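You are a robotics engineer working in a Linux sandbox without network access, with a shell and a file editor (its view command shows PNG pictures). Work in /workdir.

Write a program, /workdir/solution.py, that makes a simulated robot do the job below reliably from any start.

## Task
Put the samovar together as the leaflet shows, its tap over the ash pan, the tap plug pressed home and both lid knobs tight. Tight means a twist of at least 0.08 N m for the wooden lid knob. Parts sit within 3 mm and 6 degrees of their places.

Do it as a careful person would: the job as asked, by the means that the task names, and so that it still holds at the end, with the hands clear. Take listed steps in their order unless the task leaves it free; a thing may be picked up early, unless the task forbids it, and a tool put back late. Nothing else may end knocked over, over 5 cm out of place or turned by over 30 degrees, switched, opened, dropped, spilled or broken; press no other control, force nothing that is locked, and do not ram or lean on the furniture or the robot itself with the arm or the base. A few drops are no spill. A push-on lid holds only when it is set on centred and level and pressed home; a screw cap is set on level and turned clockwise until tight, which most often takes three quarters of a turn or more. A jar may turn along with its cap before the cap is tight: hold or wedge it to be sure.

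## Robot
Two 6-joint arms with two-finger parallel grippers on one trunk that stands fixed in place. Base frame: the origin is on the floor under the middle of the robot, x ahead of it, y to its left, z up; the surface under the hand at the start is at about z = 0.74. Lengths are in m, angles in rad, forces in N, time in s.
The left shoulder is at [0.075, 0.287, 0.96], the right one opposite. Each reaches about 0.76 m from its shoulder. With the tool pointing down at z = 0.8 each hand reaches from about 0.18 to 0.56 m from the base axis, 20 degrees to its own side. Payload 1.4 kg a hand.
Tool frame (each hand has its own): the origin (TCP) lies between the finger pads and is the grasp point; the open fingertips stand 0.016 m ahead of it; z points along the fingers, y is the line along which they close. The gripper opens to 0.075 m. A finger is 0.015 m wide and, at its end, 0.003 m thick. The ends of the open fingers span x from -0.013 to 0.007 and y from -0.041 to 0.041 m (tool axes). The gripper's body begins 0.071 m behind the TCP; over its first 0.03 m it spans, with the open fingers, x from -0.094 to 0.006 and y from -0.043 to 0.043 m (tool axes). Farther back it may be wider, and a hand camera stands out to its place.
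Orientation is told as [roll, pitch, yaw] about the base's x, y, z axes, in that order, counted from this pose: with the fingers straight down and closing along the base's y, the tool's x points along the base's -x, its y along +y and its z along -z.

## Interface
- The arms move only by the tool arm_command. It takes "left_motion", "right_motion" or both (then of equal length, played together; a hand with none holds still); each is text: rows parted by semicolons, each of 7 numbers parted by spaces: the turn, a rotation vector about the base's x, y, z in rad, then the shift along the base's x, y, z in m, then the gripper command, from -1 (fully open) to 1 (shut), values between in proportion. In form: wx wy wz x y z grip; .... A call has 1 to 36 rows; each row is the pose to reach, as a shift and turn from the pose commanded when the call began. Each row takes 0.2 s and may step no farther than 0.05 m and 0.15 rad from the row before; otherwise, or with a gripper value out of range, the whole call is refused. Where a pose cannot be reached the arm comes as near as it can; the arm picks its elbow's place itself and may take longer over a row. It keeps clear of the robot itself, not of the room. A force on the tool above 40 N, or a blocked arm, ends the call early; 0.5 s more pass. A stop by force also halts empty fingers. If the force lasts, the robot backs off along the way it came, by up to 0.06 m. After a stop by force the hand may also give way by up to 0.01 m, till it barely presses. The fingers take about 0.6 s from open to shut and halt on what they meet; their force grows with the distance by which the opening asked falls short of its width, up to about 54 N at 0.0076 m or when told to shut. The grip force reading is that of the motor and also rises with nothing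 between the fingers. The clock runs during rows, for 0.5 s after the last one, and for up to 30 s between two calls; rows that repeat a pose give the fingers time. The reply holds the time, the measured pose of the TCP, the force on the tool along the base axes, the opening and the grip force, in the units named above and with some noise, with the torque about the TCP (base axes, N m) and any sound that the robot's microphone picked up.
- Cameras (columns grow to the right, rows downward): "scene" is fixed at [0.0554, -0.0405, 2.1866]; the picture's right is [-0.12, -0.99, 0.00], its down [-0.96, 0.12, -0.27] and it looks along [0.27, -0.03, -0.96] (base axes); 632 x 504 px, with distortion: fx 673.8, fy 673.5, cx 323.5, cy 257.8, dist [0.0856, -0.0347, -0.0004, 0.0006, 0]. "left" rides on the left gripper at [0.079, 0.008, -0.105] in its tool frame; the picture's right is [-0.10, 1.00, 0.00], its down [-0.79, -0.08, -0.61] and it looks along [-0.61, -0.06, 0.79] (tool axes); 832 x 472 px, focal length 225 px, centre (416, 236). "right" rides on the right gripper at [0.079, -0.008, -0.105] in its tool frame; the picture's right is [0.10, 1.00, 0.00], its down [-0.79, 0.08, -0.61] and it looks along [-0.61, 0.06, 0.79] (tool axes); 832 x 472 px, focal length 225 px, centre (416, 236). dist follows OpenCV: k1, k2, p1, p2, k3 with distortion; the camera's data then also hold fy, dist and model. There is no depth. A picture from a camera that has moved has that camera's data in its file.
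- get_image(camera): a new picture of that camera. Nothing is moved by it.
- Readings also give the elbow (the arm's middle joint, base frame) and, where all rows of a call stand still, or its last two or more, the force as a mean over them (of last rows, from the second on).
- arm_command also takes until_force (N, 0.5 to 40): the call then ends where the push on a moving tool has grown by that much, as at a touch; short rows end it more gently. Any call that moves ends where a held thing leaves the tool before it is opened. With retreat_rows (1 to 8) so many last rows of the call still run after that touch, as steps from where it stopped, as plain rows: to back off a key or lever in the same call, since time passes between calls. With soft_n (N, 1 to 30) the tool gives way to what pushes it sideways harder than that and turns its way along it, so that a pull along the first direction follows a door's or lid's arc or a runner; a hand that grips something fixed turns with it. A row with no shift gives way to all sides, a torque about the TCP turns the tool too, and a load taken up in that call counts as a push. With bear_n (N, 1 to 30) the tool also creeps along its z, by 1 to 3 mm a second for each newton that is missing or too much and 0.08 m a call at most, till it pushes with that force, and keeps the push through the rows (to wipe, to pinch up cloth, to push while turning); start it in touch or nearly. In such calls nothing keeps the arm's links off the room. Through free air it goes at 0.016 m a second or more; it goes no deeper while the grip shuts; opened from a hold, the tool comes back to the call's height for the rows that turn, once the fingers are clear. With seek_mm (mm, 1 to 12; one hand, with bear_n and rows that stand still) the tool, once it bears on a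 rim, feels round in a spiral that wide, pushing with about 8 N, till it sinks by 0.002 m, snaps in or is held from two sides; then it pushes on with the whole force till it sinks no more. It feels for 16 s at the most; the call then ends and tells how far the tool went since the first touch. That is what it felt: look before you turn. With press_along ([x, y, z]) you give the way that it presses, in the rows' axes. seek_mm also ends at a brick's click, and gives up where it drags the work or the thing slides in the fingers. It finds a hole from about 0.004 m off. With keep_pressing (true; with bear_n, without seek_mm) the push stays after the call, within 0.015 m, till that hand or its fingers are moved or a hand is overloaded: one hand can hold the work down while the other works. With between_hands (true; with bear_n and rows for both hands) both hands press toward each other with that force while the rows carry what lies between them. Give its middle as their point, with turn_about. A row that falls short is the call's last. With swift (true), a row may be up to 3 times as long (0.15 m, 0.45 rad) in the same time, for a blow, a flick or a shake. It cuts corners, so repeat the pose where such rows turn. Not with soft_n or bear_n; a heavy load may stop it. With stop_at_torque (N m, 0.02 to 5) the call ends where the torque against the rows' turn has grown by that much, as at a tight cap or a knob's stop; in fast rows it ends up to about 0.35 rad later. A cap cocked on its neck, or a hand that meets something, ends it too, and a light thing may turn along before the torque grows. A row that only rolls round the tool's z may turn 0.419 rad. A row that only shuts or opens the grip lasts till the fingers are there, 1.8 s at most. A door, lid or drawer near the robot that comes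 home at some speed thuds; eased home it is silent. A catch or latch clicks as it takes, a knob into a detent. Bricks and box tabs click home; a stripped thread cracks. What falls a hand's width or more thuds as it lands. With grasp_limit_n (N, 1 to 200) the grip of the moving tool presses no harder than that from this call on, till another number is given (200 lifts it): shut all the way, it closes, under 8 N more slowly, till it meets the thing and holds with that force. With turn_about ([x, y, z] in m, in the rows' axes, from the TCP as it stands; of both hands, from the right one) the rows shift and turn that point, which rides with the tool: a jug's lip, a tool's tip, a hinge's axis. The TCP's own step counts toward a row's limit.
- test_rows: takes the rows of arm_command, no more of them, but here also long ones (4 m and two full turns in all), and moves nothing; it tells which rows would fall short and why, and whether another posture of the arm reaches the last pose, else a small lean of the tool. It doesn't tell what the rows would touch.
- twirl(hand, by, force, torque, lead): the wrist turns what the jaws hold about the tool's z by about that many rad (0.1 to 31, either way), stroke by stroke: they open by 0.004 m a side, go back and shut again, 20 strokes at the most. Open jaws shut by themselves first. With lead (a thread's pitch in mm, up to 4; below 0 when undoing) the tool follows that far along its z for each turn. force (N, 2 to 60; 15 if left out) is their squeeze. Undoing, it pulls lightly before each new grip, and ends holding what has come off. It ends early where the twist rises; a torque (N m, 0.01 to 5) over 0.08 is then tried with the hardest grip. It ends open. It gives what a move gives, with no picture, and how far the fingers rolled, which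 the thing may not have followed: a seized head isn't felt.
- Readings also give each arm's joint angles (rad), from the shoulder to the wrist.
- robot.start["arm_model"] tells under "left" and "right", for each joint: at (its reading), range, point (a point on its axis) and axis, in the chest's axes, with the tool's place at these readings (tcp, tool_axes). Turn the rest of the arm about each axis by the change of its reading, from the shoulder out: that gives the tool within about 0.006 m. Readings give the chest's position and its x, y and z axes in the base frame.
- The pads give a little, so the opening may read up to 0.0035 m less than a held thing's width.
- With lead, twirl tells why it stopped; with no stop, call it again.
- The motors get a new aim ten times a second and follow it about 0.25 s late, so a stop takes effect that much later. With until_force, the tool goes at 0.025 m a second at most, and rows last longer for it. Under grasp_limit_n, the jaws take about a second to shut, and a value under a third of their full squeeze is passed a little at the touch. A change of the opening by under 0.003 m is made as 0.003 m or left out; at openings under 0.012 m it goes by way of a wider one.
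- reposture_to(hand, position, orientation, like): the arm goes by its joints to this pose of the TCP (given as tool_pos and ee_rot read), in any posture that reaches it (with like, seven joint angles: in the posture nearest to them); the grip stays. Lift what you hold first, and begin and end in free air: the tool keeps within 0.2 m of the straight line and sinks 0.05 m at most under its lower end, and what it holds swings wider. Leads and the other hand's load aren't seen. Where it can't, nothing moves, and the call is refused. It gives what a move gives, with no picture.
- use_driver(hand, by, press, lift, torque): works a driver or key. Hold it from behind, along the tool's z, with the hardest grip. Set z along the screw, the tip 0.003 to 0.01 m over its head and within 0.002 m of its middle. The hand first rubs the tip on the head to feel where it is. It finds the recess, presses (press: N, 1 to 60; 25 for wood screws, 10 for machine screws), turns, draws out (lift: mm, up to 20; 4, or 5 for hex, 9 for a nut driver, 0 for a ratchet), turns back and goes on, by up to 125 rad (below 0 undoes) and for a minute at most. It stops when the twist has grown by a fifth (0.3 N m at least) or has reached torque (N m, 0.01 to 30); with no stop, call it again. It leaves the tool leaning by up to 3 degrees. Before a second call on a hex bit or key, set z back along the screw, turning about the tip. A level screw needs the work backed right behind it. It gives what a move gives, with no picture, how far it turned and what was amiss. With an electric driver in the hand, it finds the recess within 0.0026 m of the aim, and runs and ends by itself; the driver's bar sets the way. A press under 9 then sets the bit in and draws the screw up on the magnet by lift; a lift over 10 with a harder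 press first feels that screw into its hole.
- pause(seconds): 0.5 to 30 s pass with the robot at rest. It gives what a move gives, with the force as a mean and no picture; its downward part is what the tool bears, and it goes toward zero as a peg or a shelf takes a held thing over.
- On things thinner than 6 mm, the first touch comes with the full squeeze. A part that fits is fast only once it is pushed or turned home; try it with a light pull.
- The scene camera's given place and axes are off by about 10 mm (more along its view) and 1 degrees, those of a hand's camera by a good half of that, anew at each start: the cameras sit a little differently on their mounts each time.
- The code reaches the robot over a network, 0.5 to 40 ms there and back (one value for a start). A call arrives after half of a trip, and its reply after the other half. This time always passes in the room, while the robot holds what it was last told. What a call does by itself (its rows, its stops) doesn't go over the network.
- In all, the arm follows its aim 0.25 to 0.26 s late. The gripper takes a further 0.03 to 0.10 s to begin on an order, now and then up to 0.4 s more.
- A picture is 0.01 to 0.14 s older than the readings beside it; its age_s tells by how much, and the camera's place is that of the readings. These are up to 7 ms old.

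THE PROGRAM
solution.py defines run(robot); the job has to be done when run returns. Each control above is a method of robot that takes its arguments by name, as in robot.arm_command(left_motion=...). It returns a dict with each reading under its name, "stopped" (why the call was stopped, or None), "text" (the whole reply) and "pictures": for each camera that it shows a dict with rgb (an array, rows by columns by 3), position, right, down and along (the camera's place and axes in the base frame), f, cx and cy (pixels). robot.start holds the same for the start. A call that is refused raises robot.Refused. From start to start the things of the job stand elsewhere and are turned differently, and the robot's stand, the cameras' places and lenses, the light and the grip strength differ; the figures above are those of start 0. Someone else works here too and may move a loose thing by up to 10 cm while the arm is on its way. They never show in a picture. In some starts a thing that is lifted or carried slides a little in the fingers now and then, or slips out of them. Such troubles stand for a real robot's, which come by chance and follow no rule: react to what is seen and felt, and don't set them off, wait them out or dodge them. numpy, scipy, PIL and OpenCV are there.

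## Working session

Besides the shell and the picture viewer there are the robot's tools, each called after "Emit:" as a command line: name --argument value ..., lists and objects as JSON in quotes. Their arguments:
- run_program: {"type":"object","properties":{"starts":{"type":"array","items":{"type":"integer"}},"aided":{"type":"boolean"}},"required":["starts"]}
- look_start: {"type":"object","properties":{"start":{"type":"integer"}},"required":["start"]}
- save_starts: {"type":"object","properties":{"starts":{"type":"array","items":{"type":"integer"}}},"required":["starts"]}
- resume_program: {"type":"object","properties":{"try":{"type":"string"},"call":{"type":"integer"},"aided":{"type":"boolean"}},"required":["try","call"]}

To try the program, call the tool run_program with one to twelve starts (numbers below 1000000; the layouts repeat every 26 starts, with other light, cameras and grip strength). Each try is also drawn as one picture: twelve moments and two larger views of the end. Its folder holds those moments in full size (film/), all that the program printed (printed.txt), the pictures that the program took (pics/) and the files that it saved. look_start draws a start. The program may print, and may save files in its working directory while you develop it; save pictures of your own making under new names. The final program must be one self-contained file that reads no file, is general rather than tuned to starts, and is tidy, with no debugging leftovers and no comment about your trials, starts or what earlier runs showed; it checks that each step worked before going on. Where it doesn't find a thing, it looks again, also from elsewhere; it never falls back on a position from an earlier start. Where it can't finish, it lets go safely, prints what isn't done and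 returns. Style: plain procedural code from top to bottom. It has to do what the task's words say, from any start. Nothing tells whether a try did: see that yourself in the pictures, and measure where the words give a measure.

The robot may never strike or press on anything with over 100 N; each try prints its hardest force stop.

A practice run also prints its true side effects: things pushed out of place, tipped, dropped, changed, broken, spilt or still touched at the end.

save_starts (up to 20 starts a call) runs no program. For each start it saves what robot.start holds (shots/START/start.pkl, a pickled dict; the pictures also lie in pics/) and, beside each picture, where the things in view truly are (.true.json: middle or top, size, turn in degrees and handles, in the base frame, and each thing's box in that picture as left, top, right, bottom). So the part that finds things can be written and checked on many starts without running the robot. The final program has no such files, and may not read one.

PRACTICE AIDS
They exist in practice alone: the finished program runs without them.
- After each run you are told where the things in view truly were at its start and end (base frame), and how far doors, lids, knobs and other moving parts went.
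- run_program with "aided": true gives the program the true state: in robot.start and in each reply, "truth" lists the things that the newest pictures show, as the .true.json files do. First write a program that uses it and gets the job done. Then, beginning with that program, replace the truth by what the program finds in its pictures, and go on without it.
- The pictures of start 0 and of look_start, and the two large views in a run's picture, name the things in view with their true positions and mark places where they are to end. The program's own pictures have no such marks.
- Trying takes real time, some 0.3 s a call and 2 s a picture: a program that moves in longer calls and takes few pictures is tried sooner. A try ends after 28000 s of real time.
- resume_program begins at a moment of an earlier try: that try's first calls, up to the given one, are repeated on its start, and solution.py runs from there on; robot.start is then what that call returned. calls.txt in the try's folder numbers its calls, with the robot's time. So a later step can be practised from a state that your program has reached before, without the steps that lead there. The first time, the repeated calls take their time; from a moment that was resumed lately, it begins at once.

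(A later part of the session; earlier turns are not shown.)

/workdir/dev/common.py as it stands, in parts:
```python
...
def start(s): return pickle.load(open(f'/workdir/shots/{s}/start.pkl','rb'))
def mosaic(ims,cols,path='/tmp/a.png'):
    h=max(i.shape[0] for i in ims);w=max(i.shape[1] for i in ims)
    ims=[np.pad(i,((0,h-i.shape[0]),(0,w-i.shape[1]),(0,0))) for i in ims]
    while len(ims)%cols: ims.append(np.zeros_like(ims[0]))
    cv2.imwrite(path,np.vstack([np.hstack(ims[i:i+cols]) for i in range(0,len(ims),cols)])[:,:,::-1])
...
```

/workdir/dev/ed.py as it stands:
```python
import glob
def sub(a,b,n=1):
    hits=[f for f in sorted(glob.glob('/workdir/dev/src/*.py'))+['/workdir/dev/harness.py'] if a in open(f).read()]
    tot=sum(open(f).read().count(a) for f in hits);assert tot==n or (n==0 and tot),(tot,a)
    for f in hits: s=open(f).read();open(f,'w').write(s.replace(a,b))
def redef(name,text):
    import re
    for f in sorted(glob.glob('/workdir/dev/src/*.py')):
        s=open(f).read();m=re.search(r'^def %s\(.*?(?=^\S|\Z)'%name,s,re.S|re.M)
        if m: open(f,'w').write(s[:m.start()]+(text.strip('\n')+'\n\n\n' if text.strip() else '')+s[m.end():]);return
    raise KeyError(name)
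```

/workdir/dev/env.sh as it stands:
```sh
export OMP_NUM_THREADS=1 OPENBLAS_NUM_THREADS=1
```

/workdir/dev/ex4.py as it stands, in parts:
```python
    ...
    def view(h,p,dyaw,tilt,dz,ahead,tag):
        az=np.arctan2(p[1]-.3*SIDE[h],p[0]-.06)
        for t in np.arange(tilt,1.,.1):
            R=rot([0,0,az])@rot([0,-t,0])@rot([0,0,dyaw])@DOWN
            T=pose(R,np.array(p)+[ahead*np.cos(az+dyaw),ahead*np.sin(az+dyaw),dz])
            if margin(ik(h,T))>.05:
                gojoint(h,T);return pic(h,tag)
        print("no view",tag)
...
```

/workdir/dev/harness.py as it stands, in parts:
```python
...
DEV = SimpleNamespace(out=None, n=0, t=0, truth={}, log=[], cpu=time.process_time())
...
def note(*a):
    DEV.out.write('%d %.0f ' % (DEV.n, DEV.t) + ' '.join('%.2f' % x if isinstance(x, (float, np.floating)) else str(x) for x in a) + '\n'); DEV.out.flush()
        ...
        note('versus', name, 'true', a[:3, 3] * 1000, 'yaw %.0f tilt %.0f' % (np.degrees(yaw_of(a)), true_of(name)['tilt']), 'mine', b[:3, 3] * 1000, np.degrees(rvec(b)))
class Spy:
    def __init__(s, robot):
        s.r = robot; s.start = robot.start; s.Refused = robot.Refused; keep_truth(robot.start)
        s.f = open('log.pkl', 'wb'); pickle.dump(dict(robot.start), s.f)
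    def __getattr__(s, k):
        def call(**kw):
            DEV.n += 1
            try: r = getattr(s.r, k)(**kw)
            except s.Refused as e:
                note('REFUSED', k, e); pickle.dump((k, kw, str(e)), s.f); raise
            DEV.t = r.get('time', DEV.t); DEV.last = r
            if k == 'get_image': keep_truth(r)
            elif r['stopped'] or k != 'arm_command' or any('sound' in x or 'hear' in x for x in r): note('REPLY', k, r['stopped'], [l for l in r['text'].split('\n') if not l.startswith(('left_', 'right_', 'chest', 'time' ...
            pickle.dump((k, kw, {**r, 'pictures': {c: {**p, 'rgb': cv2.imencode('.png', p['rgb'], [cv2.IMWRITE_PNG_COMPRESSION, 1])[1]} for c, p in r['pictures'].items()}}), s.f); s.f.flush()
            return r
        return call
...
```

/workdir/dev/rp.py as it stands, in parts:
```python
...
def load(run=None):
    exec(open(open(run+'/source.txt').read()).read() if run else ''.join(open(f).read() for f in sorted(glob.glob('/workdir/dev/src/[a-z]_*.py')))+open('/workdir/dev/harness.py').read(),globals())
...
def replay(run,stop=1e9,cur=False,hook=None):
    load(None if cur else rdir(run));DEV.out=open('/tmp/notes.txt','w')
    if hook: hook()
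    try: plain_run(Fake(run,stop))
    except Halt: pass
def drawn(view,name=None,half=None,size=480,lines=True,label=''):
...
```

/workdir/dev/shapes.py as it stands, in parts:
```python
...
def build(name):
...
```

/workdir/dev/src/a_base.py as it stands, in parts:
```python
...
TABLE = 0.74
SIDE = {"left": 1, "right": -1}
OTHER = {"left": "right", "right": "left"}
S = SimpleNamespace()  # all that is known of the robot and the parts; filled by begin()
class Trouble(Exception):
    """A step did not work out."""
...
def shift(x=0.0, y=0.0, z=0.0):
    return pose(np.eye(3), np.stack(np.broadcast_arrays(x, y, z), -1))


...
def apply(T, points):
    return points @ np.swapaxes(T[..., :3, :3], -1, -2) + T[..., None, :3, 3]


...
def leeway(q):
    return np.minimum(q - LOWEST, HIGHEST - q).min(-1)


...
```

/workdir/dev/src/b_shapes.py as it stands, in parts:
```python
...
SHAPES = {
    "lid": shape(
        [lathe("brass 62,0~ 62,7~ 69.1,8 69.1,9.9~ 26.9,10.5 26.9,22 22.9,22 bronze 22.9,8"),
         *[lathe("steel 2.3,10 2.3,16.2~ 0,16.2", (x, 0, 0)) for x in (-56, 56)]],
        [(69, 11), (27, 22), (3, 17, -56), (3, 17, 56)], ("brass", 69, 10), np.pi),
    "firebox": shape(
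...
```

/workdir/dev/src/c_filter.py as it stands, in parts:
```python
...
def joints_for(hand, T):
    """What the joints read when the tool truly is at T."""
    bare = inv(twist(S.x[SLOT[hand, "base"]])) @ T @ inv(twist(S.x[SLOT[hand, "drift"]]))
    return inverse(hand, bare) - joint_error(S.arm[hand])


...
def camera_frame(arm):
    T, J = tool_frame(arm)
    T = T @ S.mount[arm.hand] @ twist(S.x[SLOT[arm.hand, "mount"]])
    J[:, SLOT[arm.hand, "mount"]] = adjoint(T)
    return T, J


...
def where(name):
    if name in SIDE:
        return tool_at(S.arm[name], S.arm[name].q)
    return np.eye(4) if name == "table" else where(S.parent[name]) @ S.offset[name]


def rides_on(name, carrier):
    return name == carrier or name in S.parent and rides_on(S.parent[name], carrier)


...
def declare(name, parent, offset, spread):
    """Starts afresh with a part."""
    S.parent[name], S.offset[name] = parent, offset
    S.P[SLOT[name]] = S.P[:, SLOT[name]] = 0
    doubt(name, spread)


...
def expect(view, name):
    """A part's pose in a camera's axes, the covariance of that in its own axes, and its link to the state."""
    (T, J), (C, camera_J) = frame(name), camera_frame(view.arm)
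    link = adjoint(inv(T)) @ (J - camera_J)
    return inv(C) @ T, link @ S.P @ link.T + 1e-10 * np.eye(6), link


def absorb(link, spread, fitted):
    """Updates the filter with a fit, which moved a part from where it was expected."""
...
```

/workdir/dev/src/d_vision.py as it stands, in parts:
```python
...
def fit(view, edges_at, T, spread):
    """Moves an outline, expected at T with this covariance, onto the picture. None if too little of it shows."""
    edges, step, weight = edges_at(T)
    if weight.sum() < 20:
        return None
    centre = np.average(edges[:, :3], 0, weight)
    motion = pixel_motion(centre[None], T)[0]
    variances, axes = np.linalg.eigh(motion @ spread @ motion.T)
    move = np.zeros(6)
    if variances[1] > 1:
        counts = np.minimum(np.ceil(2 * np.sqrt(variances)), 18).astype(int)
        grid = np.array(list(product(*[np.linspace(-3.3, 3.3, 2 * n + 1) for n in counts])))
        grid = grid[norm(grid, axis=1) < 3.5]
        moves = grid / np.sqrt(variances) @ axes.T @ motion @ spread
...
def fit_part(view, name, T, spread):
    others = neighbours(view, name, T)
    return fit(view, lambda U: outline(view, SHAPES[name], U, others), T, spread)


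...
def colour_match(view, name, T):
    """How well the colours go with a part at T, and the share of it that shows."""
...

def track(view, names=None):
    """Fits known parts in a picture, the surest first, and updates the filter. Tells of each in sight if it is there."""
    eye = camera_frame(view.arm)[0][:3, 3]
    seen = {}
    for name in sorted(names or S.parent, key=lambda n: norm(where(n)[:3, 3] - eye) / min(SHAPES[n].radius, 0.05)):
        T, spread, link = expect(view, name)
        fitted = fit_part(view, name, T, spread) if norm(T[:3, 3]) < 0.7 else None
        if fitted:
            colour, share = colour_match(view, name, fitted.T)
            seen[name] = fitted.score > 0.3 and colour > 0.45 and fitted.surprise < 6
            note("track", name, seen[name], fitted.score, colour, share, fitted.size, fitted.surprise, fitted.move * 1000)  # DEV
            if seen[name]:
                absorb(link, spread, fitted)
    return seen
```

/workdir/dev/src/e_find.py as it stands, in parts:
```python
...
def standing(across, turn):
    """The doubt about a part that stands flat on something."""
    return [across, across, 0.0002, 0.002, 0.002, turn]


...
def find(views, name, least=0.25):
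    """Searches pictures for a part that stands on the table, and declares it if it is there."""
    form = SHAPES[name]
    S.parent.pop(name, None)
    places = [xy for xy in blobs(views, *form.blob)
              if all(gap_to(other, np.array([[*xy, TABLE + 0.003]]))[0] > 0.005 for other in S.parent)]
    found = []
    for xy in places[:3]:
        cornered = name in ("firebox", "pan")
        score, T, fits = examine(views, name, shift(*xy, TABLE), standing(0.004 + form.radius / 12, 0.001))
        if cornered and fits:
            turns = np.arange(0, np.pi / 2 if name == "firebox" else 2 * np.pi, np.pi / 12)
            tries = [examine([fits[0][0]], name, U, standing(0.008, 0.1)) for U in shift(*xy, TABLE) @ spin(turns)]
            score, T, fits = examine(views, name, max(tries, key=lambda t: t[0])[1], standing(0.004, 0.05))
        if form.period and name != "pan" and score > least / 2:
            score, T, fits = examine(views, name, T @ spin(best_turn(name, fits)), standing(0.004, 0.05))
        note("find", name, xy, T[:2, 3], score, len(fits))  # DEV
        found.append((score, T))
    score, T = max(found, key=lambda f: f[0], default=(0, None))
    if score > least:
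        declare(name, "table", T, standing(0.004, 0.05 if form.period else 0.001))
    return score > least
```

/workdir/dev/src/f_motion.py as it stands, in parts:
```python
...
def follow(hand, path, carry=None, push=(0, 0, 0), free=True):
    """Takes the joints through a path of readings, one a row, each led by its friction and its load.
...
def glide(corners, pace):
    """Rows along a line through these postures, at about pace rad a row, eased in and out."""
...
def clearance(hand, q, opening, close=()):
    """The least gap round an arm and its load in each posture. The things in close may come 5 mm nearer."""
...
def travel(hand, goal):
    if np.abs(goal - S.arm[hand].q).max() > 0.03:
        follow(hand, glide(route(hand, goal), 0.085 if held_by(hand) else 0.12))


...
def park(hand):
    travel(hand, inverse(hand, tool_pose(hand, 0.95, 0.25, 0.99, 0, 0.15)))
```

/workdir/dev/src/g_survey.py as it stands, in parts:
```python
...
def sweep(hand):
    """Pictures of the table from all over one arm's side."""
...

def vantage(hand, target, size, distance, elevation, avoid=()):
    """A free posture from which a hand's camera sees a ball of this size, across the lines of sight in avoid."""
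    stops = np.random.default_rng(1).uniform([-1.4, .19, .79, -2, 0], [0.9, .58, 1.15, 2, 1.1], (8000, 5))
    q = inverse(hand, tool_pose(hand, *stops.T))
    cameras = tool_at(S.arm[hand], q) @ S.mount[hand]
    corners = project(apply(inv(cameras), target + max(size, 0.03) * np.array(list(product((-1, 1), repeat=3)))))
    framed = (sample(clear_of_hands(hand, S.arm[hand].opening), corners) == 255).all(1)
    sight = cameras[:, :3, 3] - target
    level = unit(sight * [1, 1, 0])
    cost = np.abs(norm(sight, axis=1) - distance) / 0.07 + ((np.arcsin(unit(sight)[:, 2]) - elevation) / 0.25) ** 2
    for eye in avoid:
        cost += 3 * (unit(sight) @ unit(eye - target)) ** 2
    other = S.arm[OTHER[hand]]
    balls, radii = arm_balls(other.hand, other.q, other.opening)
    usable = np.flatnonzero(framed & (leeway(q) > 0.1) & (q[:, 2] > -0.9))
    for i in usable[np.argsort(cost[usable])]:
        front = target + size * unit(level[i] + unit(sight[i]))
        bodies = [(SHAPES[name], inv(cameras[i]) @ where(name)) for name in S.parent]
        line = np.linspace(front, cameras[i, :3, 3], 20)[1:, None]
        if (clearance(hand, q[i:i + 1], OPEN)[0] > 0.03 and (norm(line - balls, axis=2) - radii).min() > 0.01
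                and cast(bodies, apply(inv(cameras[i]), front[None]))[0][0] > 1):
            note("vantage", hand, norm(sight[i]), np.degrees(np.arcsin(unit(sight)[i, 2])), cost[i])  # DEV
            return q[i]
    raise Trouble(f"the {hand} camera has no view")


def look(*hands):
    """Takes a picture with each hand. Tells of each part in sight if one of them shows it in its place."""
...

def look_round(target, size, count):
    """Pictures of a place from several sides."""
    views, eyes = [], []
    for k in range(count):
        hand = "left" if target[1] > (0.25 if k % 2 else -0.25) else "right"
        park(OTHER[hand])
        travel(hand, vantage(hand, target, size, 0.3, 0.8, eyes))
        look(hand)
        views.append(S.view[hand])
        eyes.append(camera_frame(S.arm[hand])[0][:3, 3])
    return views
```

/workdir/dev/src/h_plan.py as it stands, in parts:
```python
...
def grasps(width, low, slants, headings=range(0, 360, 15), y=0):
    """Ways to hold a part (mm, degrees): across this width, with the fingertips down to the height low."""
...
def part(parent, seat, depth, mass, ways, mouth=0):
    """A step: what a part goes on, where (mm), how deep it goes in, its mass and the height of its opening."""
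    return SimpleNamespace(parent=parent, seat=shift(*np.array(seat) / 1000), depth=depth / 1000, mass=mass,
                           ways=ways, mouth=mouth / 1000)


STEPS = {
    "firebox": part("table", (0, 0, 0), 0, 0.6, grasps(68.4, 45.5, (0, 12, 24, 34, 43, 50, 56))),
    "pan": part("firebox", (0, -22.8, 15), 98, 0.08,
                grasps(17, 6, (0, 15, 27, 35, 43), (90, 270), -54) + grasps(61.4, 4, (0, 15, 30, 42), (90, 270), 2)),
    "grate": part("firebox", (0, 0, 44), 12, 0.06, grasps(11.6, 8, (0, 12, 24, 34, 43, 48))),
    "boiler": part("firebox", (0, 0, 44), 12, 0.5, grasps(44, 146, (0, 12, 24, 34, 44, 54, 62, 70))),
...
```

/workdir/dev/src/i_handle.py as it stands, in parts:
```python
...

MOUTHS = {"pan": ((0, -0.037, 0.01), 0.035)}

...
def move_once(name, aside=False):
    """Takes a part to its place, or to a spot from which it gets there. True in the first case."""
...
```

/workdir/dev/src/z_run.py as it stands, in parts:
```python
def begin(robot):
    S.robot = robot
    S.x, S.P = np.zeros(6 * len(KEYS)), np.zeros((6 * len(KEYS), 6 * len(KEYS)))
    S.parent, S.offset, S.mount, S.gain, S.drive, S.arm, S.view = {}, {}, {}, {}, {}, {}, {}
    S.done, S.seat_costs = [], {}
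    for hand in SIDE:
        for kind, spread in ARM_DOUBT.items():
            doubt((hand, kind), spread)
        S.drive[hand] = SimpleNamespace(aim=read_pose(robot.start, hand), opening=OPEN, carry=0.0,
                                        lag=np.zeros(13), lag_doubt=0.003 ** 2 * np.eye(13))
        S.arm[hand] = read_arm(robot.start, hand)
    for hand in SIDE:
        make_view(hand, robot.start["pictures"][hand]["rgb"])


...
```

```bash
cd /workdir/runs; grep -v -E "^[0-9]+ [0-9]+ (track|find|turn)" 010_start3/notes.txt | sed -n '14,$p' | cut -c1-220 | head -120
```

```text
25 38 follow left 10 [2.0 -2.0 8.0 -6.0 3.0 -7.0] [-1.0 -1.0 1.0 -1.0 -1.0 -1.0] 0.00
26 38 compare gauge [-7.4 0.4 -6.2] median 2.0 teapot(4mm -1deg) missing []
26 38 site [32.0 12.0] -165.00 9.81 ['pan', 'knob 1']
26 38 plan pan 2.18 left 0.00 False [27.0 46.0] [-39.0 24.0 44.0 24.0 -1.0 90.0] [39.0 30.0 33.0 29.0 -1.0 -22.0]
27 59 follow left 13 [-3.0 1.0 -5.0 -10.0 -1.0 6.0] [-1.0 1.0 1.0 -1.0 -1.0 1.0] 0.00
29 61 follow left 4 [-3.0 -4.0 -1.0 5.0 2.0 -9.0] [-1.0 1.0 1.0 -1.0 -1.0 1.0] 0.00
30 61 steer left [-0.8 -0.8 1.4] [-0.1 0.0 0.3] 0.65
31 62 follow left 5 [2.0 -3.0 2.0 -1.0 -4.0 7.0] [-1.0 1.0 1.0 -1.0 1.0 -1.0] 0.00
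32 62 steer left [0.3 -0.1 0.1] [-0.1 0.0 -0.2] 0.22
33 64 grip pan 61.60 61.40 53.70
35 66 follow left 9 [-5.0 0.0 4.0 4.0 5.0 -11.0] [1.0 -1.0 -1.0 1.0 -1.0 1.0] 0.08
36 66 hold pan True 61.60 [-0.2 -0.5 0.7] [-0.0 0.2 -0.2] tilt 0.57 z 35.19 mass 0.08
38 76 follow left 24 [-1.0 -8.0 10.0 -9.0 6.0 -0.0] [1.0 1.0 -1.0 1.0 -1.0 -1.0] 0.08
39 76 hold pan True 61.60 [-0.3 -0.6 0.3] [-0.0 0.1 -0.2] tilt 0.36 z 35.46 mass 0.08
40 78 follow left 5 [2.0 -0.0 3.0 -0.0 -0.0 12.0] [1.0 1.0 1.0 -1.0 1.0 -1.0] 0.08
40 78 steer left [-1.5 -0.9 -0.5] [-0.3 -0.1 -0.5] 0.46
41 80 follow left 6 [-1.0 7.0 6.0 -14.0 -0.0 -7.0] [1.0 1.0 1.0 -1.0 0.6 1.0] 0.08
41 80 down pan 0.05 0.32
42 81 follow left 2 [0.0 2.0 0.0 0.0 -2.0 -1.0] [0.6 0.6 0.6 -0.6 0.5 0.6] 0.08
44 85 follow left 6 [3.0 -3.0 1.0 3.0 -4.0 10.0] [-1.0 -1.0 -1.0 1.0 1.0 -1.0] 0.08
45 85 plan knob 1 1.49 left 0.00 False [39.0 38.0] [-3.0 30.0 32.0 30.0 -1.0 -4.0] [15.0 42.0 10.0 40.0 -1.0 -16.0]
46 88 follow left 11 [3.0 -4.0 2.0 -4.0 -3.0 -8.0] [-1.0 1.0 -1.0 1.0 1.0 1.0] 0.08
48 89 follow left 4 [-3.0 -0.0 -1.0 4.0 -0.0 9.0] [1.0 1.0 1.0 -1.0 -1.0 -1.0] 0.07
49 89 steer left [-0.4 1.8 -0.2] [0.3 0.1 -0.2] 0.68
50 91 follow left 4 [-0.0 -0.0 2.0 -3.0 -0.0 -2.0] [1.0 1.0 1.0 -1.0 -1.0 1.0] 0.07
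51 91 steer left [0.2 0.2 -0.1] [-0.0 -0.1 -0.0] 0.22
52 92 grip knob 1 22.50 23.80 53.90
54 94 follow left 8 [-3.0 -1.0 3.0 -3.0 -0.0 -6.0] [1.0 -1.0 -1.0 1.0 -0.6 1.0] 0.01
55 94 hold knob 1 True 22.50 [-0.4 -0.0 0.1] [0.0 0.1 -0.1] tilt 0.03 z 34.82 mass 0.01
56 97 follow left 10 [3.0 -2.0 -1.0 -3.0 1.0 8.0] [1.0 1.0 -1.0 -1.0 -1.0 -1.0] 0.01
57 97 hold knob 1 True 22.50 [-0.3 -0.0 0.1] [0.0 0.1 -0.1] tilt 0.82 z 34.72 mass 0.01
58 99 follow left 5 [-1.0 -2.0 7.0 -4.0 -3.0 2.0] [1.0 1.0 1.0 -1.0 1.0 1.0] 0.01
58 99 steer left [-1.6 -1.2 -0.7] [-0.1 0.1 -0.4] 0.46
59 100 follow left 5 [-3.0 8.0 1.0 -10.0 -0.0 -5.0] [1.0 1.0 1.0 -1.0 0.6 1.0] 0.01
59 100 down knob 1 0.23 0.10
60 101 follow left 2 [0.0 0.0 0.0 0.0 1.0 0.0] [0.5 0.6 0.6 -0.6 0.4 0.6] 0.01
62 105 follow left 5 [3.0 6.0 -9.0 6.0 0.0 3.0] [-1.0 -1.0 -1.0 1.0 0.3 -1.0] 0.01
63 105 plan firebox -0.05 left 0.00 True [32.0 12.0] [-31.0 64.0 -41.0 69.0 -0.0 104.0] [-26.0 27.0 25.0 40.0 -1.0 -72.0]
65 115 follow left 21 [-0.0 4.0 -3.0 20.0 -2.0 -2.0] [-1.0 1.0 -1.0 -1.0 1.0 1.0] 0.01
67 116 follow left 5 [-1.0 6.0 -11.0 8.0 1.0 3.0] [-1.0 1.0 1.0 -1.0 -1.0 -1.0] 0.01
68 116 steer left [0.2 0.5 0.2] [0.3 -0.0 -0.1] 0.47
69 118 follow left 4 [-1.0 6.0 -5.0 0.0 -4.0 -2.0] [-1.0 1.0 1.0 -1.0 -1.0 1.0] 0.01
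70 118 steer left [0.2 0.1 -1.8] [0.2 -0.0 -0.1] 1.20
71 120 follow left 7 [0.0 0.0 6.0 -3.0 0.0 0.0] [-0.6 0.6 1.0 -1.0 -0.6 0.6] 0.01
71 120 steer left [-0.6 0.7 -1.6] [0.3 0.2 -0.0] 1.28
72 122 follow left 7 [0.0 0.0 -2.0 0.0 -3.0 0.0] [-0.5 0.5 1.0 -1.0 -1.0 0.5] 0.01
72 122 steer left [1.0 0.3 0.8] [0.2 -0.1 0.0] 0.95
73 123 grip firebox 67.60 68.40 53.90
75 125 follow left 7 [-6.0 -26.0 -23.0 5.0 -3.0 -5.0] [1.0 -1.0 -1.0 1.0 -0.6 1.0] 0.60
76 125 hold firebox True 67.60 [0.4 0.3 0.5] [-0.0 0.2 0.1] tilt 2.39 z 14.58 mass 1.03
77 134 follow left 36 [-3.0 -14.0 -3.0 -2.0 16.0 -6.0] [1.0 -1.0 1.0 -1.0 -1.0 -1.0] 1.03
78 134 hold firebox True 67.60 [0.1 0.1 -1.4] [-0.3 0.5 0.2] tilt 1.91 z 28.10 mass 1.03
79 135 follow left 5 [5.0 -10.0 0.0 -4.0 17.0 12.0] [1.0 1.0 1.0 -1.0 1.0 -1.0] 1.03
79 135 steer left [1.2 -3.7 3.2] [-1.3 -0.1 -0.4] 1.37
80 137 follow left 7 [4.0 1.0 0.0 -4.0 9.0 1.0] [1.0 1.0 0.6 -1.0 1.0 1.0] 1.12
81 139 follow left 6 [3.0 11.0 0.0 -18.0 -2.0 5.0] [-1.0 1.0 1.0 -1.0 1.0 -1.0] 1.14
81 139 down firebox 1.14 0.70
82 140 follow left 2 [0.0 0.0 0.0 0.0 2.0 0.0] [-0.5 0.6 0.6 -0.6 0.6 -0.6] 1.14
84 143 follow left 6 [-4.0 4.0 -2.0 -1.0 4.0 -6.0] [1.0 -1.0 -1.0 1.0 -1.0 1.0] 1.14
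85 143 plan pan -0.61 left 15.00 True [31.1 14.4] [30.0 12.0 60.0 7.0 -9.0 -31.0] [-22.0 16.0 47.0 19.0 11.0 50.0]
86 146 follow left 13 [-2.0 4.0 0.0 9.0 2.0 3.0] [1.0 -1.0 1.0 -1.0 -1.0 1.0] 1.15
88 148 follow left 4 [4.0 11.0 -1.0 1.0 -13.0 -3.0] [-1.0 1.0 1.0 -1.0 1.0 1.0] 1.14
89 148 steer left [-1.6 -0.2 -2.1] [-0.0 0.7 0.3] 1.10
90 150 follow left 7 [0.0 1.0 0.0 2.0 -2.0 -2.0] [-0.4 1.0 0.5 -0.6 -1.0 0.6] 1.16
90 150 steer left [-0.9 0.8 -0.2] [0.3 0.4 0.5] 0.63
91 152 follow left 6 [3.0 10.0 1.0 -16.0 2.0 4.0] [-1.0 1.0 1.0 -1.0 -1.0 -1.0] 1.17
92 152 steer left [2.0 1.0 -2.4] [0.2 -0.3 -0.1] 2.23
93 154 follow left 7 [1.0 11.0 1.0 -13.0 0.0 0.0] [-0.5 1.0 0.5 -1.0 -0.6 -0.6] 1.17
93 154 steer left [0.6 0.6 -2.2] [-0.0 -0.1 -0.0] 1.57
94 156 follow left 7 [-1.0 2.0 0.0 -10.0 -1.0 0.0] [-0.3 1.0 0.1 -1.0 -0.4 -0.5] 1.19
94 156 steer left [1.9 1.1 -0.1] [0.2 -0.4 -0.1] 1.50
95 158 follow left 7 [0.0 0.0 0.0 -7.0 0.0 0.0] [-0.3 0.6 -0.2 -1.0 -0.3 -0.4] 1.19
96 159 grip pan 17.30 17.00 53.90
98 162 follow left 10 [1.0 -3.0 5.0 -7.0 1.0 4.0] [-1.0 -1.0 -1.0 1.0 -1.0 -1.0] 0.08
99 162 hold pan True 17.30 [0.2 1.7 0.8] [0.2 0.2 -0.2] tilt 0.33 z 35.42 mass 0.09
100 169 follow left 28 [-1.0 -6.0 -4.0 11.0 -8.0 -5.0] [-1.0 1.0 1.0 -1.0 1.0 1.0] 0.09
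101 169 hold pan True 17.30 [0.2 2.2 1.0] [0.6 -0.4 0.1] tilt 0.58 z 23.91 mass 0.08
101 169 Traceback (most recent call last):
  File "solution.py", line 1522, in run
    try: plain_run(Spy(robot))
         ~~~~~~~~~^^^^^^^^^^^^
  File "solution.py", line 1463, in run
    while not move_once(name):
              ~~~~~~~~~^^^^^^
  File "solution.py", line 1435, in move_once
    assemble(hand, name, way, place)
    ~~~~~~~~^^^^^^^^^^^^^^^^^^^^^^^^
  File "solution.py", line 1417, in assemble
    travel(OTHER[hand], vantage(OTHER[hand], apply(seat, np.array([point]))[0], size, 0.19, 0.35, [camera_frame(S.arm[hand])[0][:3, 3]]))
                        ~~~~~~~^^^^^^^^^^^^^^^^^^^^^^^^^^^^^^^^^^^^^^^^^^^^^^^^^^^^^^^^^^^^^^^^^^^^^^^^^^^^^^^^^^^^^^^^^^^^^^^^^^^^^^^^^
  File "solution.py", line 1038, in vantage
    raise Trouble(f"the {hand} camera has no view")
<run_path>.Trouble: the right camera has no view
```

View /workdir/runs/010_start3/film.png

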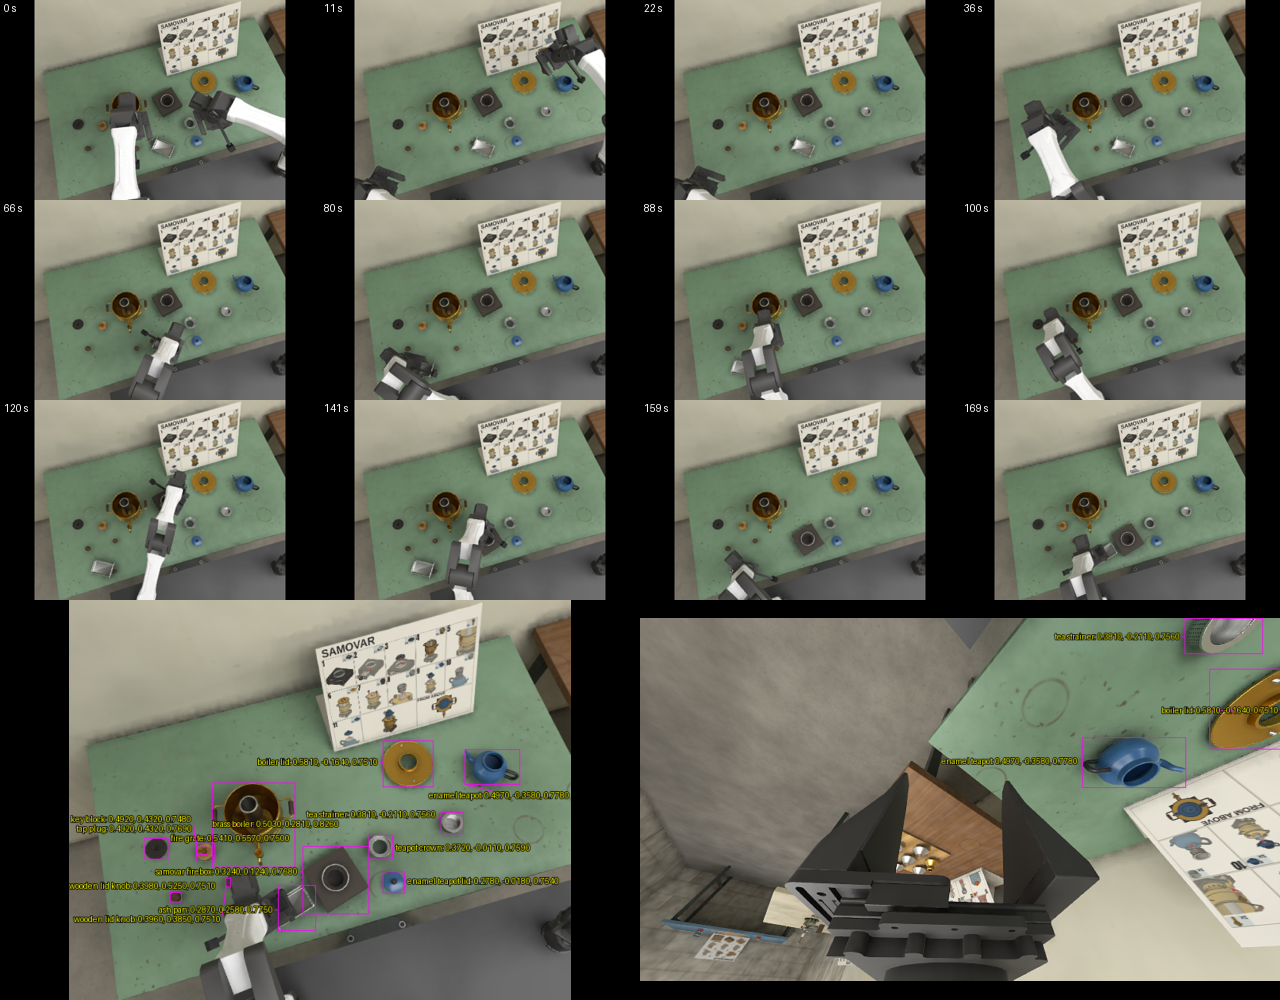

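```bash
cd /workdir/dev; . env.sh; cat build.py; cat > t5.py <<'E'
exec(open('rp.py').read())
ims=[]
for n in (92,101):
    replay('010_3',n,cur=True) if n<101 else None
    if n==101:
        try: replay('010_3',n,cur=True)
        except Exception as e: print(e)
    ims.append(drawn(S.view['left']))
cv2.imwrite('/tmp/a.png',np.vstack(ims)[...,::-1])
E
time python t5.py; grep -E "^(99|101) " /tmp/notes.txt | cut -c1-200;  grep -v -E "^[0-9]+ [0-9]+ (track|find|turn|follow)" ../runs/010_start0/notes.txt | cut -c1-200 | head -40
```

```text
import sys,glob,shutil,time,os
src=''.join(open(f).read() for f in sorted(glob.glob('/workdir/dev/src/[a-z]_*.py')))
if 'final' in sys.argv: src=''.join(l for l in src.splitlines(True) if '# DEV' not in l)
else:
    src+=open('/workdir/dev/harness.py').read()
    for f in sys.argv[1:]: src+=open(f).read()
    os.makedirs('/workdir/dev/old',exist_ok=True);keep='/workdir/dev/old/%d.py'%time.time();open(keep,'w').write(src)
    src+=f"spied_run = run\ndef run(robot):\n    open('source.txt', 'w').write({keep!r}); spied_run(robot)\n"
compile(src,'solution.py','exec');open('/workdir/solution.py','w').write(src);print(len(src.splitlines()),'lines')
gauge [-7.4 0.4 -6.2] median 2.0 teapot(4mm -1deg) missing []
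gauge [-7.4 0.4 -6.2] median 2.0 teapot(4mm -1deg) missing []
the right camera has no view
99 162 track pan True 0.52 0.92 0.34 222.73 0.75 [0.2 0.5 0.5 6.9 0.4 -3.1]
99 162 track boiler True 0.58 0.95 0.15 717.51 0.78 [-0.1 -0.5 0.6 1.1 -0.0 0.7]
99 162 track plug True 0.70 0.94 0.82 126.52 0.27 [0.0 0.1 -0.1 -0.8 0.2 -2.7]
99 162 track grate True 0.69 0.94 0.40 57.59 0.19 [0.0 -0.1 -0.1 -0.3 0.3 -0.1]
99 162 track block True 0.72 0.91 0.92 143.35 0.28 [0.1 0.1 0.1 0.1 -0.3 0.0]
99 162 track knob 1 True 0.73 0.93 1.00 117.81 0.34 [0.2 0.0 -0.1 0.0 -0.1 -0.1]
99 162 hold pan True 17.30 [0.2 1.7 0.8] [0.2 0.2 -0.2] tilt 0.33 z 35.42 mass 0.09
101 169 track pan True 0.53 0.90 0.35 219.57 1.18 [0.0 0.6 0.2 6.2 -11.7 5.4]
101 169 track firebox True 0.57 0.92 0.09 79.73 0.34 [0.2 0.1 0.3 1.3 -0.4 0.1]
101 169 track boiler True 0.60 0.93 0.59 822.47 0.52 [0.2 -0.2 0.2 0.4 1.2 -0.9]
101 169 track knob 1 True 0.69 0.94 1.00 196.91 0.92 [-0.5 -0.3 0.0 0.1 -0.1 0.8]
101 169 hold pan True 17.30 [0.2 2.2 1.0] [0.6 -0.4 0.1] tilt 0.58 z 23.91 mass 0.08
26 38 compare gauge [-4.6 3.7 -2.3] median 1.9 teapot(7mm -0deg) cap(6mm -0deg) missing []
26 38 site [36.0 -2.0] -165.00 10.18 ['pan', 'knob 1']
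26 38 plan pan 1.87 left 0.00 False [47.0 30.0] [-49.0 56.0 -16.0 53.0 -2.0 -54.0] [-1.0 59.0 -21.0 56.0 -2.0 -2.0]
31 62 steer left [0.5 -0.3 2.2] [-0.4 -0.4 0.2] 0.93
33 64 steer left [-1.2 0.6 -0.3] [-0.0 0.2 0.0] 0.91
34 65 grip pan 61.50 61.40 53.50
37 67 hold pan True 61.50 [0.0 -1.6 0.1] [-0.1 0.1 -0.2] tilt 0.54 z 32.81 mass 0.08
39 72 hold pan True 61.50 [-0.2 -1.4 -1.3] [1.9 0.5 0.2] tilt 1.77 z 33.42 mass 0.08
40 74 steer left [1.2 -2.6 1.1] [-0.3 0.0 -0.2] 0.66
41 75 down pan 1.59 0.30
45 79 plan knob 1 2.05 right 0.00 False [35.0 -38.0] [63.0 60.0 -27.0 51.0 -1.0 -40.0] [-17.0 31.0 29.0 25.0 -1.0 0.0]
50 89 steer right [-0.5 4.4 2.5] [0.8 -0.3 -0.1] 1.87
51 92 steer right [-2.8 -2.6 -0.9] [-0.5 0.4 0.2] 1.41
52 93 steer right [-1.9 -4.4 -1.9] [-0.8 0.3 0.2] 1.87
55 97 steer right [-0.5 0.5 -0.9] [0.4 -0.3 -0.0] 0.93
56 98 grip knob 1 22.40 23.80 53.50
59 100 hold knob 1 True 22.40 [0.0 0.1 -0.6] [0.1 0.0 -0.1] tilt 0.26 z 33.19 mass 0.01
61 106 hold knob 1 True 22.40 [-0.1 0.2 -0.7] [0.1 0.0 -0.0] tilt 0.95 z 35.97 mass 0.01
62 107 steer right [0.4 0.7 -0.4] [0.5 -0.0 0.5] 0.36
63 109 down knob 1 -1.94 0.39
67 113 plan firebox -0.93 right 0.00 True [36.0 -2.0] [37.0 59.0 -35.0 60.0 -2.0 -90.0] [45.0 45.0 -8.0 47.0 -2.0 -13.0]
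69 120 Traceback (most recent call last):
  File "solution.py", line 1522, in run
    try: plain_run(Spy(robot))
         ~~~~~~~~~^^^^^^^^^^^^
  File "solution.py", line 1463, in run
    while not move_once(name):
              ~~~~~~~~~^^^^^^
  File "solution.py", line 1433, in move_once
    pick(hand, name, way)
    ~~~~^^^^^^^^^^^^^^^^^
  File "solution.py", line 1286, in pick
    raise Trouble(f"the {name} is not where it was")
<run_path>.Trouble: the firebox is not where it was

real	0m51.708s
user	0m50.620s
sys	0m1.051s
```

View /tmp/a.png

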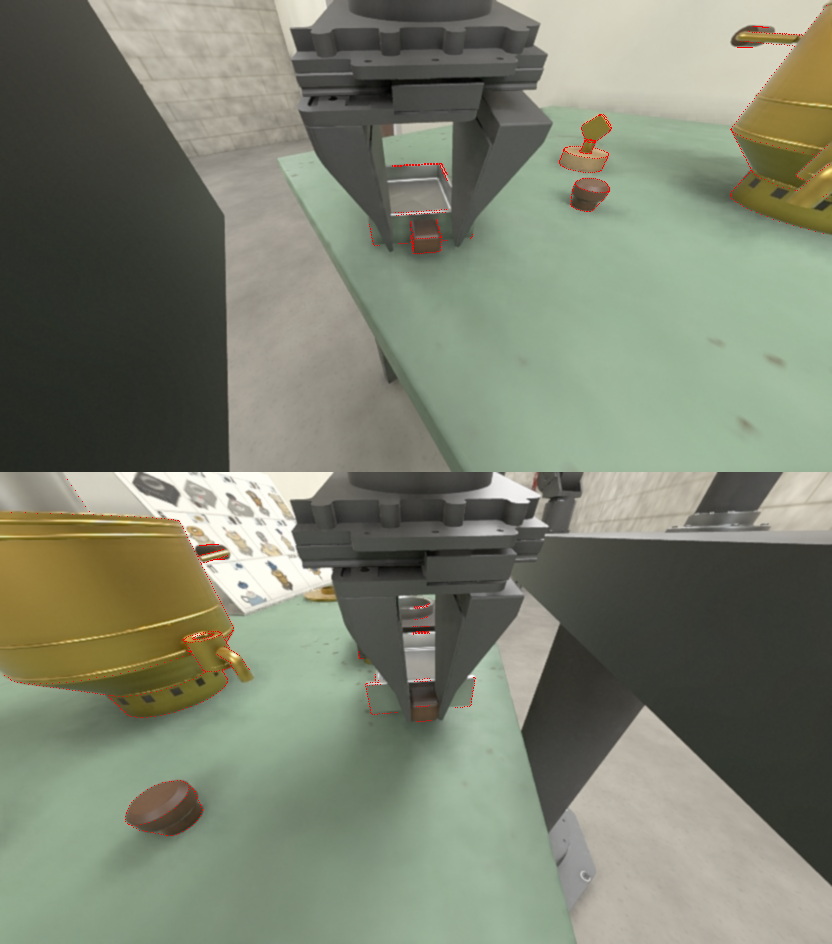

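```bash
cd /workdir/dev; . env.sh; grep "track firebox" ../runs/010_start0/notes.txt | cut -c1-100 | tail -32; grep -h "track .* False" ../runs/010_start[03]/notes.txt | awk '$1>26' | cut -c1-100; grep -c "track .* True" ../runs/010_start[03]/notes.txt
```

```text
5 8 track firebox True 0.69 0.98 1.00 811.11 0.80 [0.0 0.0 1.3 1.7 2.1 0.0]
7 10 track firebox True 0.68 0.95 1.00 962.26 1.21 [-2.6 0.8 -1.7 5.5 1.4 4.7]
9 13 track firebox True 0.66 0.96 0.81 1024.59 1.88 [2.6 -3.6 -2.7 -4.0 -0.3 -3.8]
11 16 track firebox True 0.65 0.93 0.76 255.70 0.66 [-0.0 -0.9 -1.1 -1.8 2.5 -1.1]
13 18 track firebox True 0.65 0.95 1.00 639.83 0.88 [0.1 -1.3 -1.8 -4.1 -1.0 -0.2]
16 26 track firebox True 0.66 0.96 0.72 452.46 2.18 [-21.0 4.0 20.6 38.9 84.6 -34.0]
18 28 track firebox True 0.67 0.97 1.00 855.52 1.82 [-3.3 3.0 0.8 8.4 9.7 -6.1]
20 30 track firebox True 0.70 0.98 1.00 905.79 0.71 [-0.2 0.3 -0.6 0.4 -0.7 -0.8]
22 33 track firebox True 0.65 0.96 1.00 1148.83 0.48 [-0.0 0.1 -0.3 0.5 0.3 -0.4]
24 36 track firebox True 0.59 0.95 1.00 444.10 0.54 [-0.2 -0.5 0.0 0.2 0.3 1.2]
26 38 track firebox True 0.67 0.96 1.00 599.79 0.85 [-0.3 0.8 -0.1 -0.7 0.5 -1.7]
29 61 track firebox True 0.55 0.69 0.10 180.85 1.44 [-1.7 -6.8 -0.2 -0.6 -0.3 12.7]
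31 62 track firebox True 0.51 0.52 0.07 160.11 0.98 [-0.0 -0.9 -0.1 -0.5 -0.0 -3.6]
37 67 track firebox True 0.50 0.79 0.15 182.14 0.67 [0.1 -0.1 -0.3 -0.9 -0.1 -3.6]
39 72 track firebox True 0.30 0.92 0.56 703.90 4.85 [-3.7 1.5 0.9 2.6 0.1 35.0]
45 79 track firebox True 0.33 0.93 0.55 726.25 2.97 [-1.4 0.7 1.1 0.1 -2.4 7.3]
61 106 track firebox False 0.09 0.62 0.48 514.67 1.17 [0.3 1.3 -0.0 0.1 0.2 -1.9]
67 113 track firebox False 0.09 0.69 0.34 396.00 0.62 [0.2 0.5 0.1 0.1 0.7 -1.3]
69 120 track firebox False 0.10 0.53 0.97 1165.68 2.81 [-1.0 3.5 -2.0 -2.5 -1.9 -65.9]
39 72 track lid False 0.43 0.43 0.01 25.55 1.37 [-0.4 -0.5 -1.0 -0.7 2.1 -0.7]
45 79 track lid False 0.25 0.28 0.02 27.44 1.48 [-0.4 -1.1 -0.8 -0.8 1.4 -1.4]
48 88 track boiler False 0.67 0.00 0.00 121.52 0.46 [0.4 0.1 -0.2 -0.8 0.2 -0.4]
50 89 track boiler False 0.58 0.00 0.00 64.86 1.20 [0.8 0.4 0.1 -0.2 -0.0 -0.9]
55 97 track knob 2 False 0.67 0.19 0.51 39.93 0.69 [-0.1 0.2 0.2 0.6 0.9 -0.4]
59 100 track boiler False 0.60 0.00 0.00 151.00 1.21 [0.9 0.5 0.1 0.2 0.0 -1.5]
61 106 track crown False 0.29 0.92 0.24 192.00 1.91 [1.7 -0.8 -0.5 -1.0 -0.6 -2.7]
61 106 track firebox False 0.09 0.62 0.48 514.67 1.17 [0.3 1.3 -0.0 0.1 0.2 -1.9]
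67 113 track crown False 0.17 0.92 0.18 117.50 1.61 [-1.4 0.1 0.1 0.3 0.6 2.9]
67 113 track firebox False 0.09 0.69 0.34 396.00 0.62 [0.2 0.5 0.1 0.1 0.7 -1.3]
69 120 track firebox False 0.10 0.53 0.97 1165.68 2.81 [-1.0 3.5 -2.0 -2.5 -1.9 -65.9]
69 120 track lid False 0.05 0.05 0.02 69.43 0.73 [-1.0 0.3 -0.6 0.1 1.4 0.5]
69 120 track cap False 0.16 0.81 0.09 42.50 1.68 [-1.3 0.7 -0.1 0.6 0.3 -1.9]
32 62 track firebox False 0.52 0.00 0.00 186.91 1.09 [-0.6 -0.5 -0.3 1.1 0.4 -3.1]
34 64 track firebox False 0.62 0.00 0.00 190.00 0.42 [-0.0 0.2 -0.1 0.4 -0.1 0.3]
39 76 track boiler False 0.61 0.00 0.00 216.15 0.79 [-2.2 0.4 0.8 1.9 -2.4 13.9]
66 115 track boiler False 0.56 0.00 0.00 342.84 2.34 [1.7 1.2 0.9 -1.1 1.2 0.4]
68 116 track boiler False 0.43 0.00 0.00 226.50 3.40 [1.4 2.3 0.9 -0.7 1.2 -2.8]
70 118 track boiler False 0.07 0.00 0.00 137.50 1.52 [0.6 -1.2 -0.2 0.6 -0.9 1.9]
74 123 track boiler False 0.15 0.00 0.00 140.00 1.64 [0.5 -1.5 0.2 -0.2 0.3 1.6]
76 125 track boiler False 0.50 0.00 0.00 229.50 1.67 [0.4 1.1 1.1 0.7 -1.1 3.0]
../runs/010_start0/notes.txt:146
../runs/010_start3/notes.txt:214
```

```bash
cd /workdir/dev; . env.sh; cat > sc.py <<'E'
import sys,glob,numpy as np,collections
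D=collections.defaultdict(list)
for pat in sys.argv[1:]:
  for f in glob.glob('/workdir/runs/'+pat+'/notes.txt'):
    for l in open(f):
        w=l.split()
        if len(w)>3 and w[2]=='track':
            if w[3]=='knob': del w[4]
            D[w[3]].append([float(x) for x in w[5:10]])
np.set_printoptions(precision=2,suppress=True,linewidth=200)
for n,a in D.items():
    a=np.array(a)
    for lo,hi in ((.03,.3),(.3,1.1)):
        b=a[(a[:,2]>lo)&(a[:,2]<=hi)]
        if len(b): print('%-9s'%n,lo,len(b),'score',np.percentile(b[:,0],[1,5,25,50]),'colour',np.percentile(b[:,1],[1,5,25,50]),'surprise',np.percentile(b[:,4],[50,95,99]))
E
python sc.py 009_* 010_start3
```

```text
lid       0.03 8 score [0.46 0.5  0.62 0.67] colour [0.94 0.94 0.96 0.97] surprise [0.53 1.3  1.35]
lid       0.3 91 score [0.52 0.55 0.66 0.69] colour [0.7  0.83 0.93 0.94] surprise [0.73 1.94 2.28]
cap       0.03 6 score [0.48 0.49 0.52 0.54] colour [0.91 0.92 0.95 0.99] surprise [0.42 0.68 0.71]
cap       0.3 58 score [0.42 0.53 0.58 0.63] colour [0.58 0.69 0.76 0.81] surprise [0.34 0.71 0.98]
block     0.03 5 score [0.61 0.62 0.67 0.68] colour [0.47 0.51 0.71 0.73] surprise [0.66 0.98 1.01]
block     0.3 63 score [0.57 0.6  0.62 0.66] colour [0.73 0.76 0.77 0.82] surprise [0.36 0.88 1.1 ]
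teapot    0.03 5 score [0.51 0.52 0.56 0.58] colour [0.71 0.72 0.74 0.9 ] surprise [0.8  1.67 1.74]
teapot    0.3 57 score [0.6  0.61 0.65 0.67] colour [0.67 0.74 0.79 0.82] surprise [0.96 1.75 1.96]
firebox   0.03 7 score [0.49 0.49 0.53 0.62] colour [0.84 0.86 0.92 0.94] surprise [0.56 1.12 1.22]
firebox   0.3 108 score [0.47 0.51 0.63 0.66] colour [0.74 0.88 0.95 0.96] surprise [0.77 1.61 2.27]
grate     0.03 1 score [0.63 0.63 0.63 0.63] colour [0.91 0.91 0.91 0.91] surprise [0.41 0.41 0.41]
grate     0.3 50 score [0.47 0.53 0.56 0.58] colour [0.76 0.93 0.96 0.97] surprise [0.67 1.17 1.25]
pan       0.3 22 score [0.42 0.43 0.47 0.54] colour [0.73 0.76 0.9  0.94] surprise [0.82 2.06 2.17]
crown     0.3 17 score [0.59 0.59 0.64 0.66] colour [0.94 0.95 0.95 0.96] surprise [0.61 1.55 2.01]
knob      0.03 4 score [0.58 0.59 0.64 0.66] colour [0.68 0.69 0.71 0.82] surprise [0.51 0.9  0.92]
knob      0.3 23 score [0.68 0.68 0.71 0.72] colour [0.81 0.81 0.88 0.93] surprise [0.34 0.85 0.91]
strainer  0.3 5 score [0.62 0.62 0.64 0.65] colour [0.99 0.99 0.99 0.99] surprise [0.38 0.51 0.53]
boiler    0.03 8 score [0.55 0.55 0.57 0.57] colour [0.75 0.76 0.81 0.89] surprise [0.51 0.82 0.84]
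boiler    0.3 3 score [0.6  0.6  0.6  0.61] colour [0.91 0.91 0.92 0.93] surprise [0.53 0.6  0.61]
plug      0.3 14 score [0.64 0.64 0.67 0.69] colour [0.87 0.88 0.89 0.93] surprise [0.39 0.79 0.81]
```

```bash
cd /workdir/dev; . env.sh; head -5 ../runs/010_start3/calls.txt | cut -c1-150; tail -2 ../runs/010_start3/calls.txt | cut -c1-150; cat > e1.py <<'E'
from ed import *
sub("grasps(17, 6, (0, 15, 27, 35, 43), (90, 270), -54)","grasps(17, 6, (25, 34, 43), (90, 270), -55)")
sub('part("table", (0, 0, 0), 0, 0.6,','part("table", (0, 0, 0), 0, 1.1,')
redef('track','''
def track(view, names=None):
    """Fits known parts in a picture, the surest first, and updates the filter. Tells of each in sight if it is there."""
    eye = camera_frame(view.arm)[0][:3, 3]
    seen = {}
    for name in sorted(names or S.parent, key=lambda n: norm(where(n)[:3, 3] - eye) / min(SHAPES[n].radius, 0.05)):
        T, spread, link = expect(view, name)
        least_share, least_score = (0.03, 0.38) if name in [S.focus, *S.done] else (0.25, 0.46)
        if norm(T[:3, 3]) > 0.7 or colour_match(view, name, T)[1] < least_share:
            continue
        fitted = fit_part(view, name, T, spread)
        if fitted:
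            colour, share = colour_match(view, name, fitted.T)
            seen[name] = fitted.score > least_score and colour > 0.45 and fitted.surprise < 4.5
            note("track", name, seen[name], fitted.score, colour, share, fitted.size, fitted.surprise, fitted.move * 1000)  # DEV
            if seen[name]:
                absorb(link, spread, fitted)
            if share > 0.4 and fitted.size > 60:
                S.missed[name] = 0 if seen[name] else S.missed[name] + 1
    return seen
''')
sub("    S.done, S.seat_costs = [], {}\n","    S.done, S.seat_costs, S.focus, S.missed = [], {}, None, dict.fromkeys(SHAPES, 0)\n")
sub("def vantage(hand, target, size, distance, elevation, avoid=()):","def vantage(hand, target, size, distance, elevation, avoid=(), lowest=0.79):")
sub("[-1.4, .19, .79, -2, 0]","[-1.4, .19, lowest, -2, 0]")
sub('''    raise Trouble(f"the {hand} camera has no view")\n''','    return None\n')
redef('look_round','''
def rise(hand):
    """Lifts a hand straight up, over the height of all loose parts, as far as it is free to go."""
    q = joints_for(hand, shift(z=np.linspace(0, max(0.96 - where(hand)[2, 3], 0), 12)) @ where(hand))
    gaps = clearance(hand, q, S.arm[hand].opening)
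    free = np.cumprod((leeway(q) > 0.02) & (gaps > min(gaps[0], 0.012) - 0.002)).sum()
    if free > 1 and norm(q[free - 1] - q[0]) > 0.03:
        follow(hand, glide(q[:free], 0.08))


def find_again(name):
    """Searches for a part round its last place, from several sides, and then on the whole table."""
    target = np.r_[where(name)[:2, 3], TABLE] if name in S.parent else None
    views, eyes = [], []
    for hand in SIDE:
        rise(hand)
    for k in range(0 if target is None else 3):
        hand = "left" if target[1] > (0.25 if k % 2 else -0.25) else "right"
        park(OTHER[hand])
        goal = vantage(hand, target, 0.08, 0.33, 0.9, eyes, 0.96)
        if goal is not None:
            travel(hand, goal)
            look(hand)
            views.append(S.view[hand])
            eyes.append(camera_frame(S.arm[hand])[0][:3, 3])
            if len(views) > 1 and find(views, name, 0.38):
                return
    if not find(views + sweep("left") + sweep("right"), name, 0.3):
        raise Trouble(f"the {name} was not found")
''')
sub("    S.parent.pop(name, None)\n    places","    known = dict(S.parent), dict(S.offset)\n    S.parent = {other: parent for other, parent in S.parent.items() if not rides_on(other, name)}\n    places")
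sub('''    if score > least:
        declare(name, "table", T, standing(0.004, 0.05 if form.period else 0.001))''','''    S.parent, S.offset = known
    if score > least:
        S.missed[name] = 0
        declare(name, "table", T, standing(0.004, 0.05 if form.period else 0.001))''')
sub('''        raise Trouble(f"the {name} is not where it was")''','''        S.missed[name] = 2 * (S.missed[name] > 0)
        raise Trouble(f"the {name} is not where it was")''')
sub('MOUTHS = {"pan": ((0, -0.037, 0.01), 0.035)}','MOUTHS = {"pan": ((0, -0.06, 0.02), 0.035)}')
sub('''    travel(OTHER[hand], vantage(OTHER[hand], apply(seat, np.array([point]))[0], size, 0.19, 0.35, [camera_frame(S.arm[hand])[0][:3, 3]]))
    look(OTHER[hand])
''','''    goal = vantage(OTHER[hand], apply(seat, np.array([point]))[0], size, 0.19, 0.35, [camera_frame(S.arm[hand])[0][:3, 3]])
    if goal is not None:
        travel(OTHER[hand], goal)
        look(OTHER[hand])
''')
redef('run','''
def persist(name, aside=False):
    S.focus = name
    checkpoint(name)  # DEV
    for _ in range(5):
        for other in SHAPES:
            if S.missed[other] > 1 and S.parent.get(other, "table") == "table":
                find_again(other)
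        try:
            if move_once(name, aside) or aside:
                return
        except Trouble as trouble:
            print(trouble)
            note("TROUBLE", trouble)  # DEV
            if "not where" not in str(trouble):
                raise
    raise Trouble(f"the {name} could not be placed")


def run(robot):
    begin(robot)
    survey()
    compare()  # DEV
    for name in choose_site():
        persist(name, aside=True)
    for name in list(STEPS)[len(S.done):]:
        persist(name)
        S.done.append(name)
    for hand in SIDE:
        park(hand)
''')
sub("class Spy:","""def checkpoint(label):
    if not getattr(DEV, 'replay', 0): pickle.dump({k: v for k, v in vars(S).items() if k not in ('robot', 'view', 'views')}, open('state_%d.pkl' % DEV.n, 'wb'))
    note('CHECKPOINT', label)
class Spy:""")
E
python e1.py; sed -i "s/load(None if cur else rdir(run));DEV.out/load(None if cur else rdir(run));DEV.replay=1;DEV.out/" rp.py
cat > res.sh <<'E'
# res.sh RUN CALL [extra.py]
cat > /tmp/res.py <<X
DEV.n = $2
def begin(robot): vars(S).update(pickle.load(open('/workdir/runs/${1/_/_start}/state_$2.pkl', 'rb')), robot=robot, view={})
def survey(): pass
def compare(): pass
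def choose_site(): return []
X
python build.py /tmp/res.py $3
E
python build.py
```

```text
1 3.8 s arm_command
2 5.1 s arm_command
3 5.1 s get_image
4 7.9 s arm_command
5 7.9 s get_image
100 169.4 s arm_command
101 169.4 s get_image
1577 lines
```

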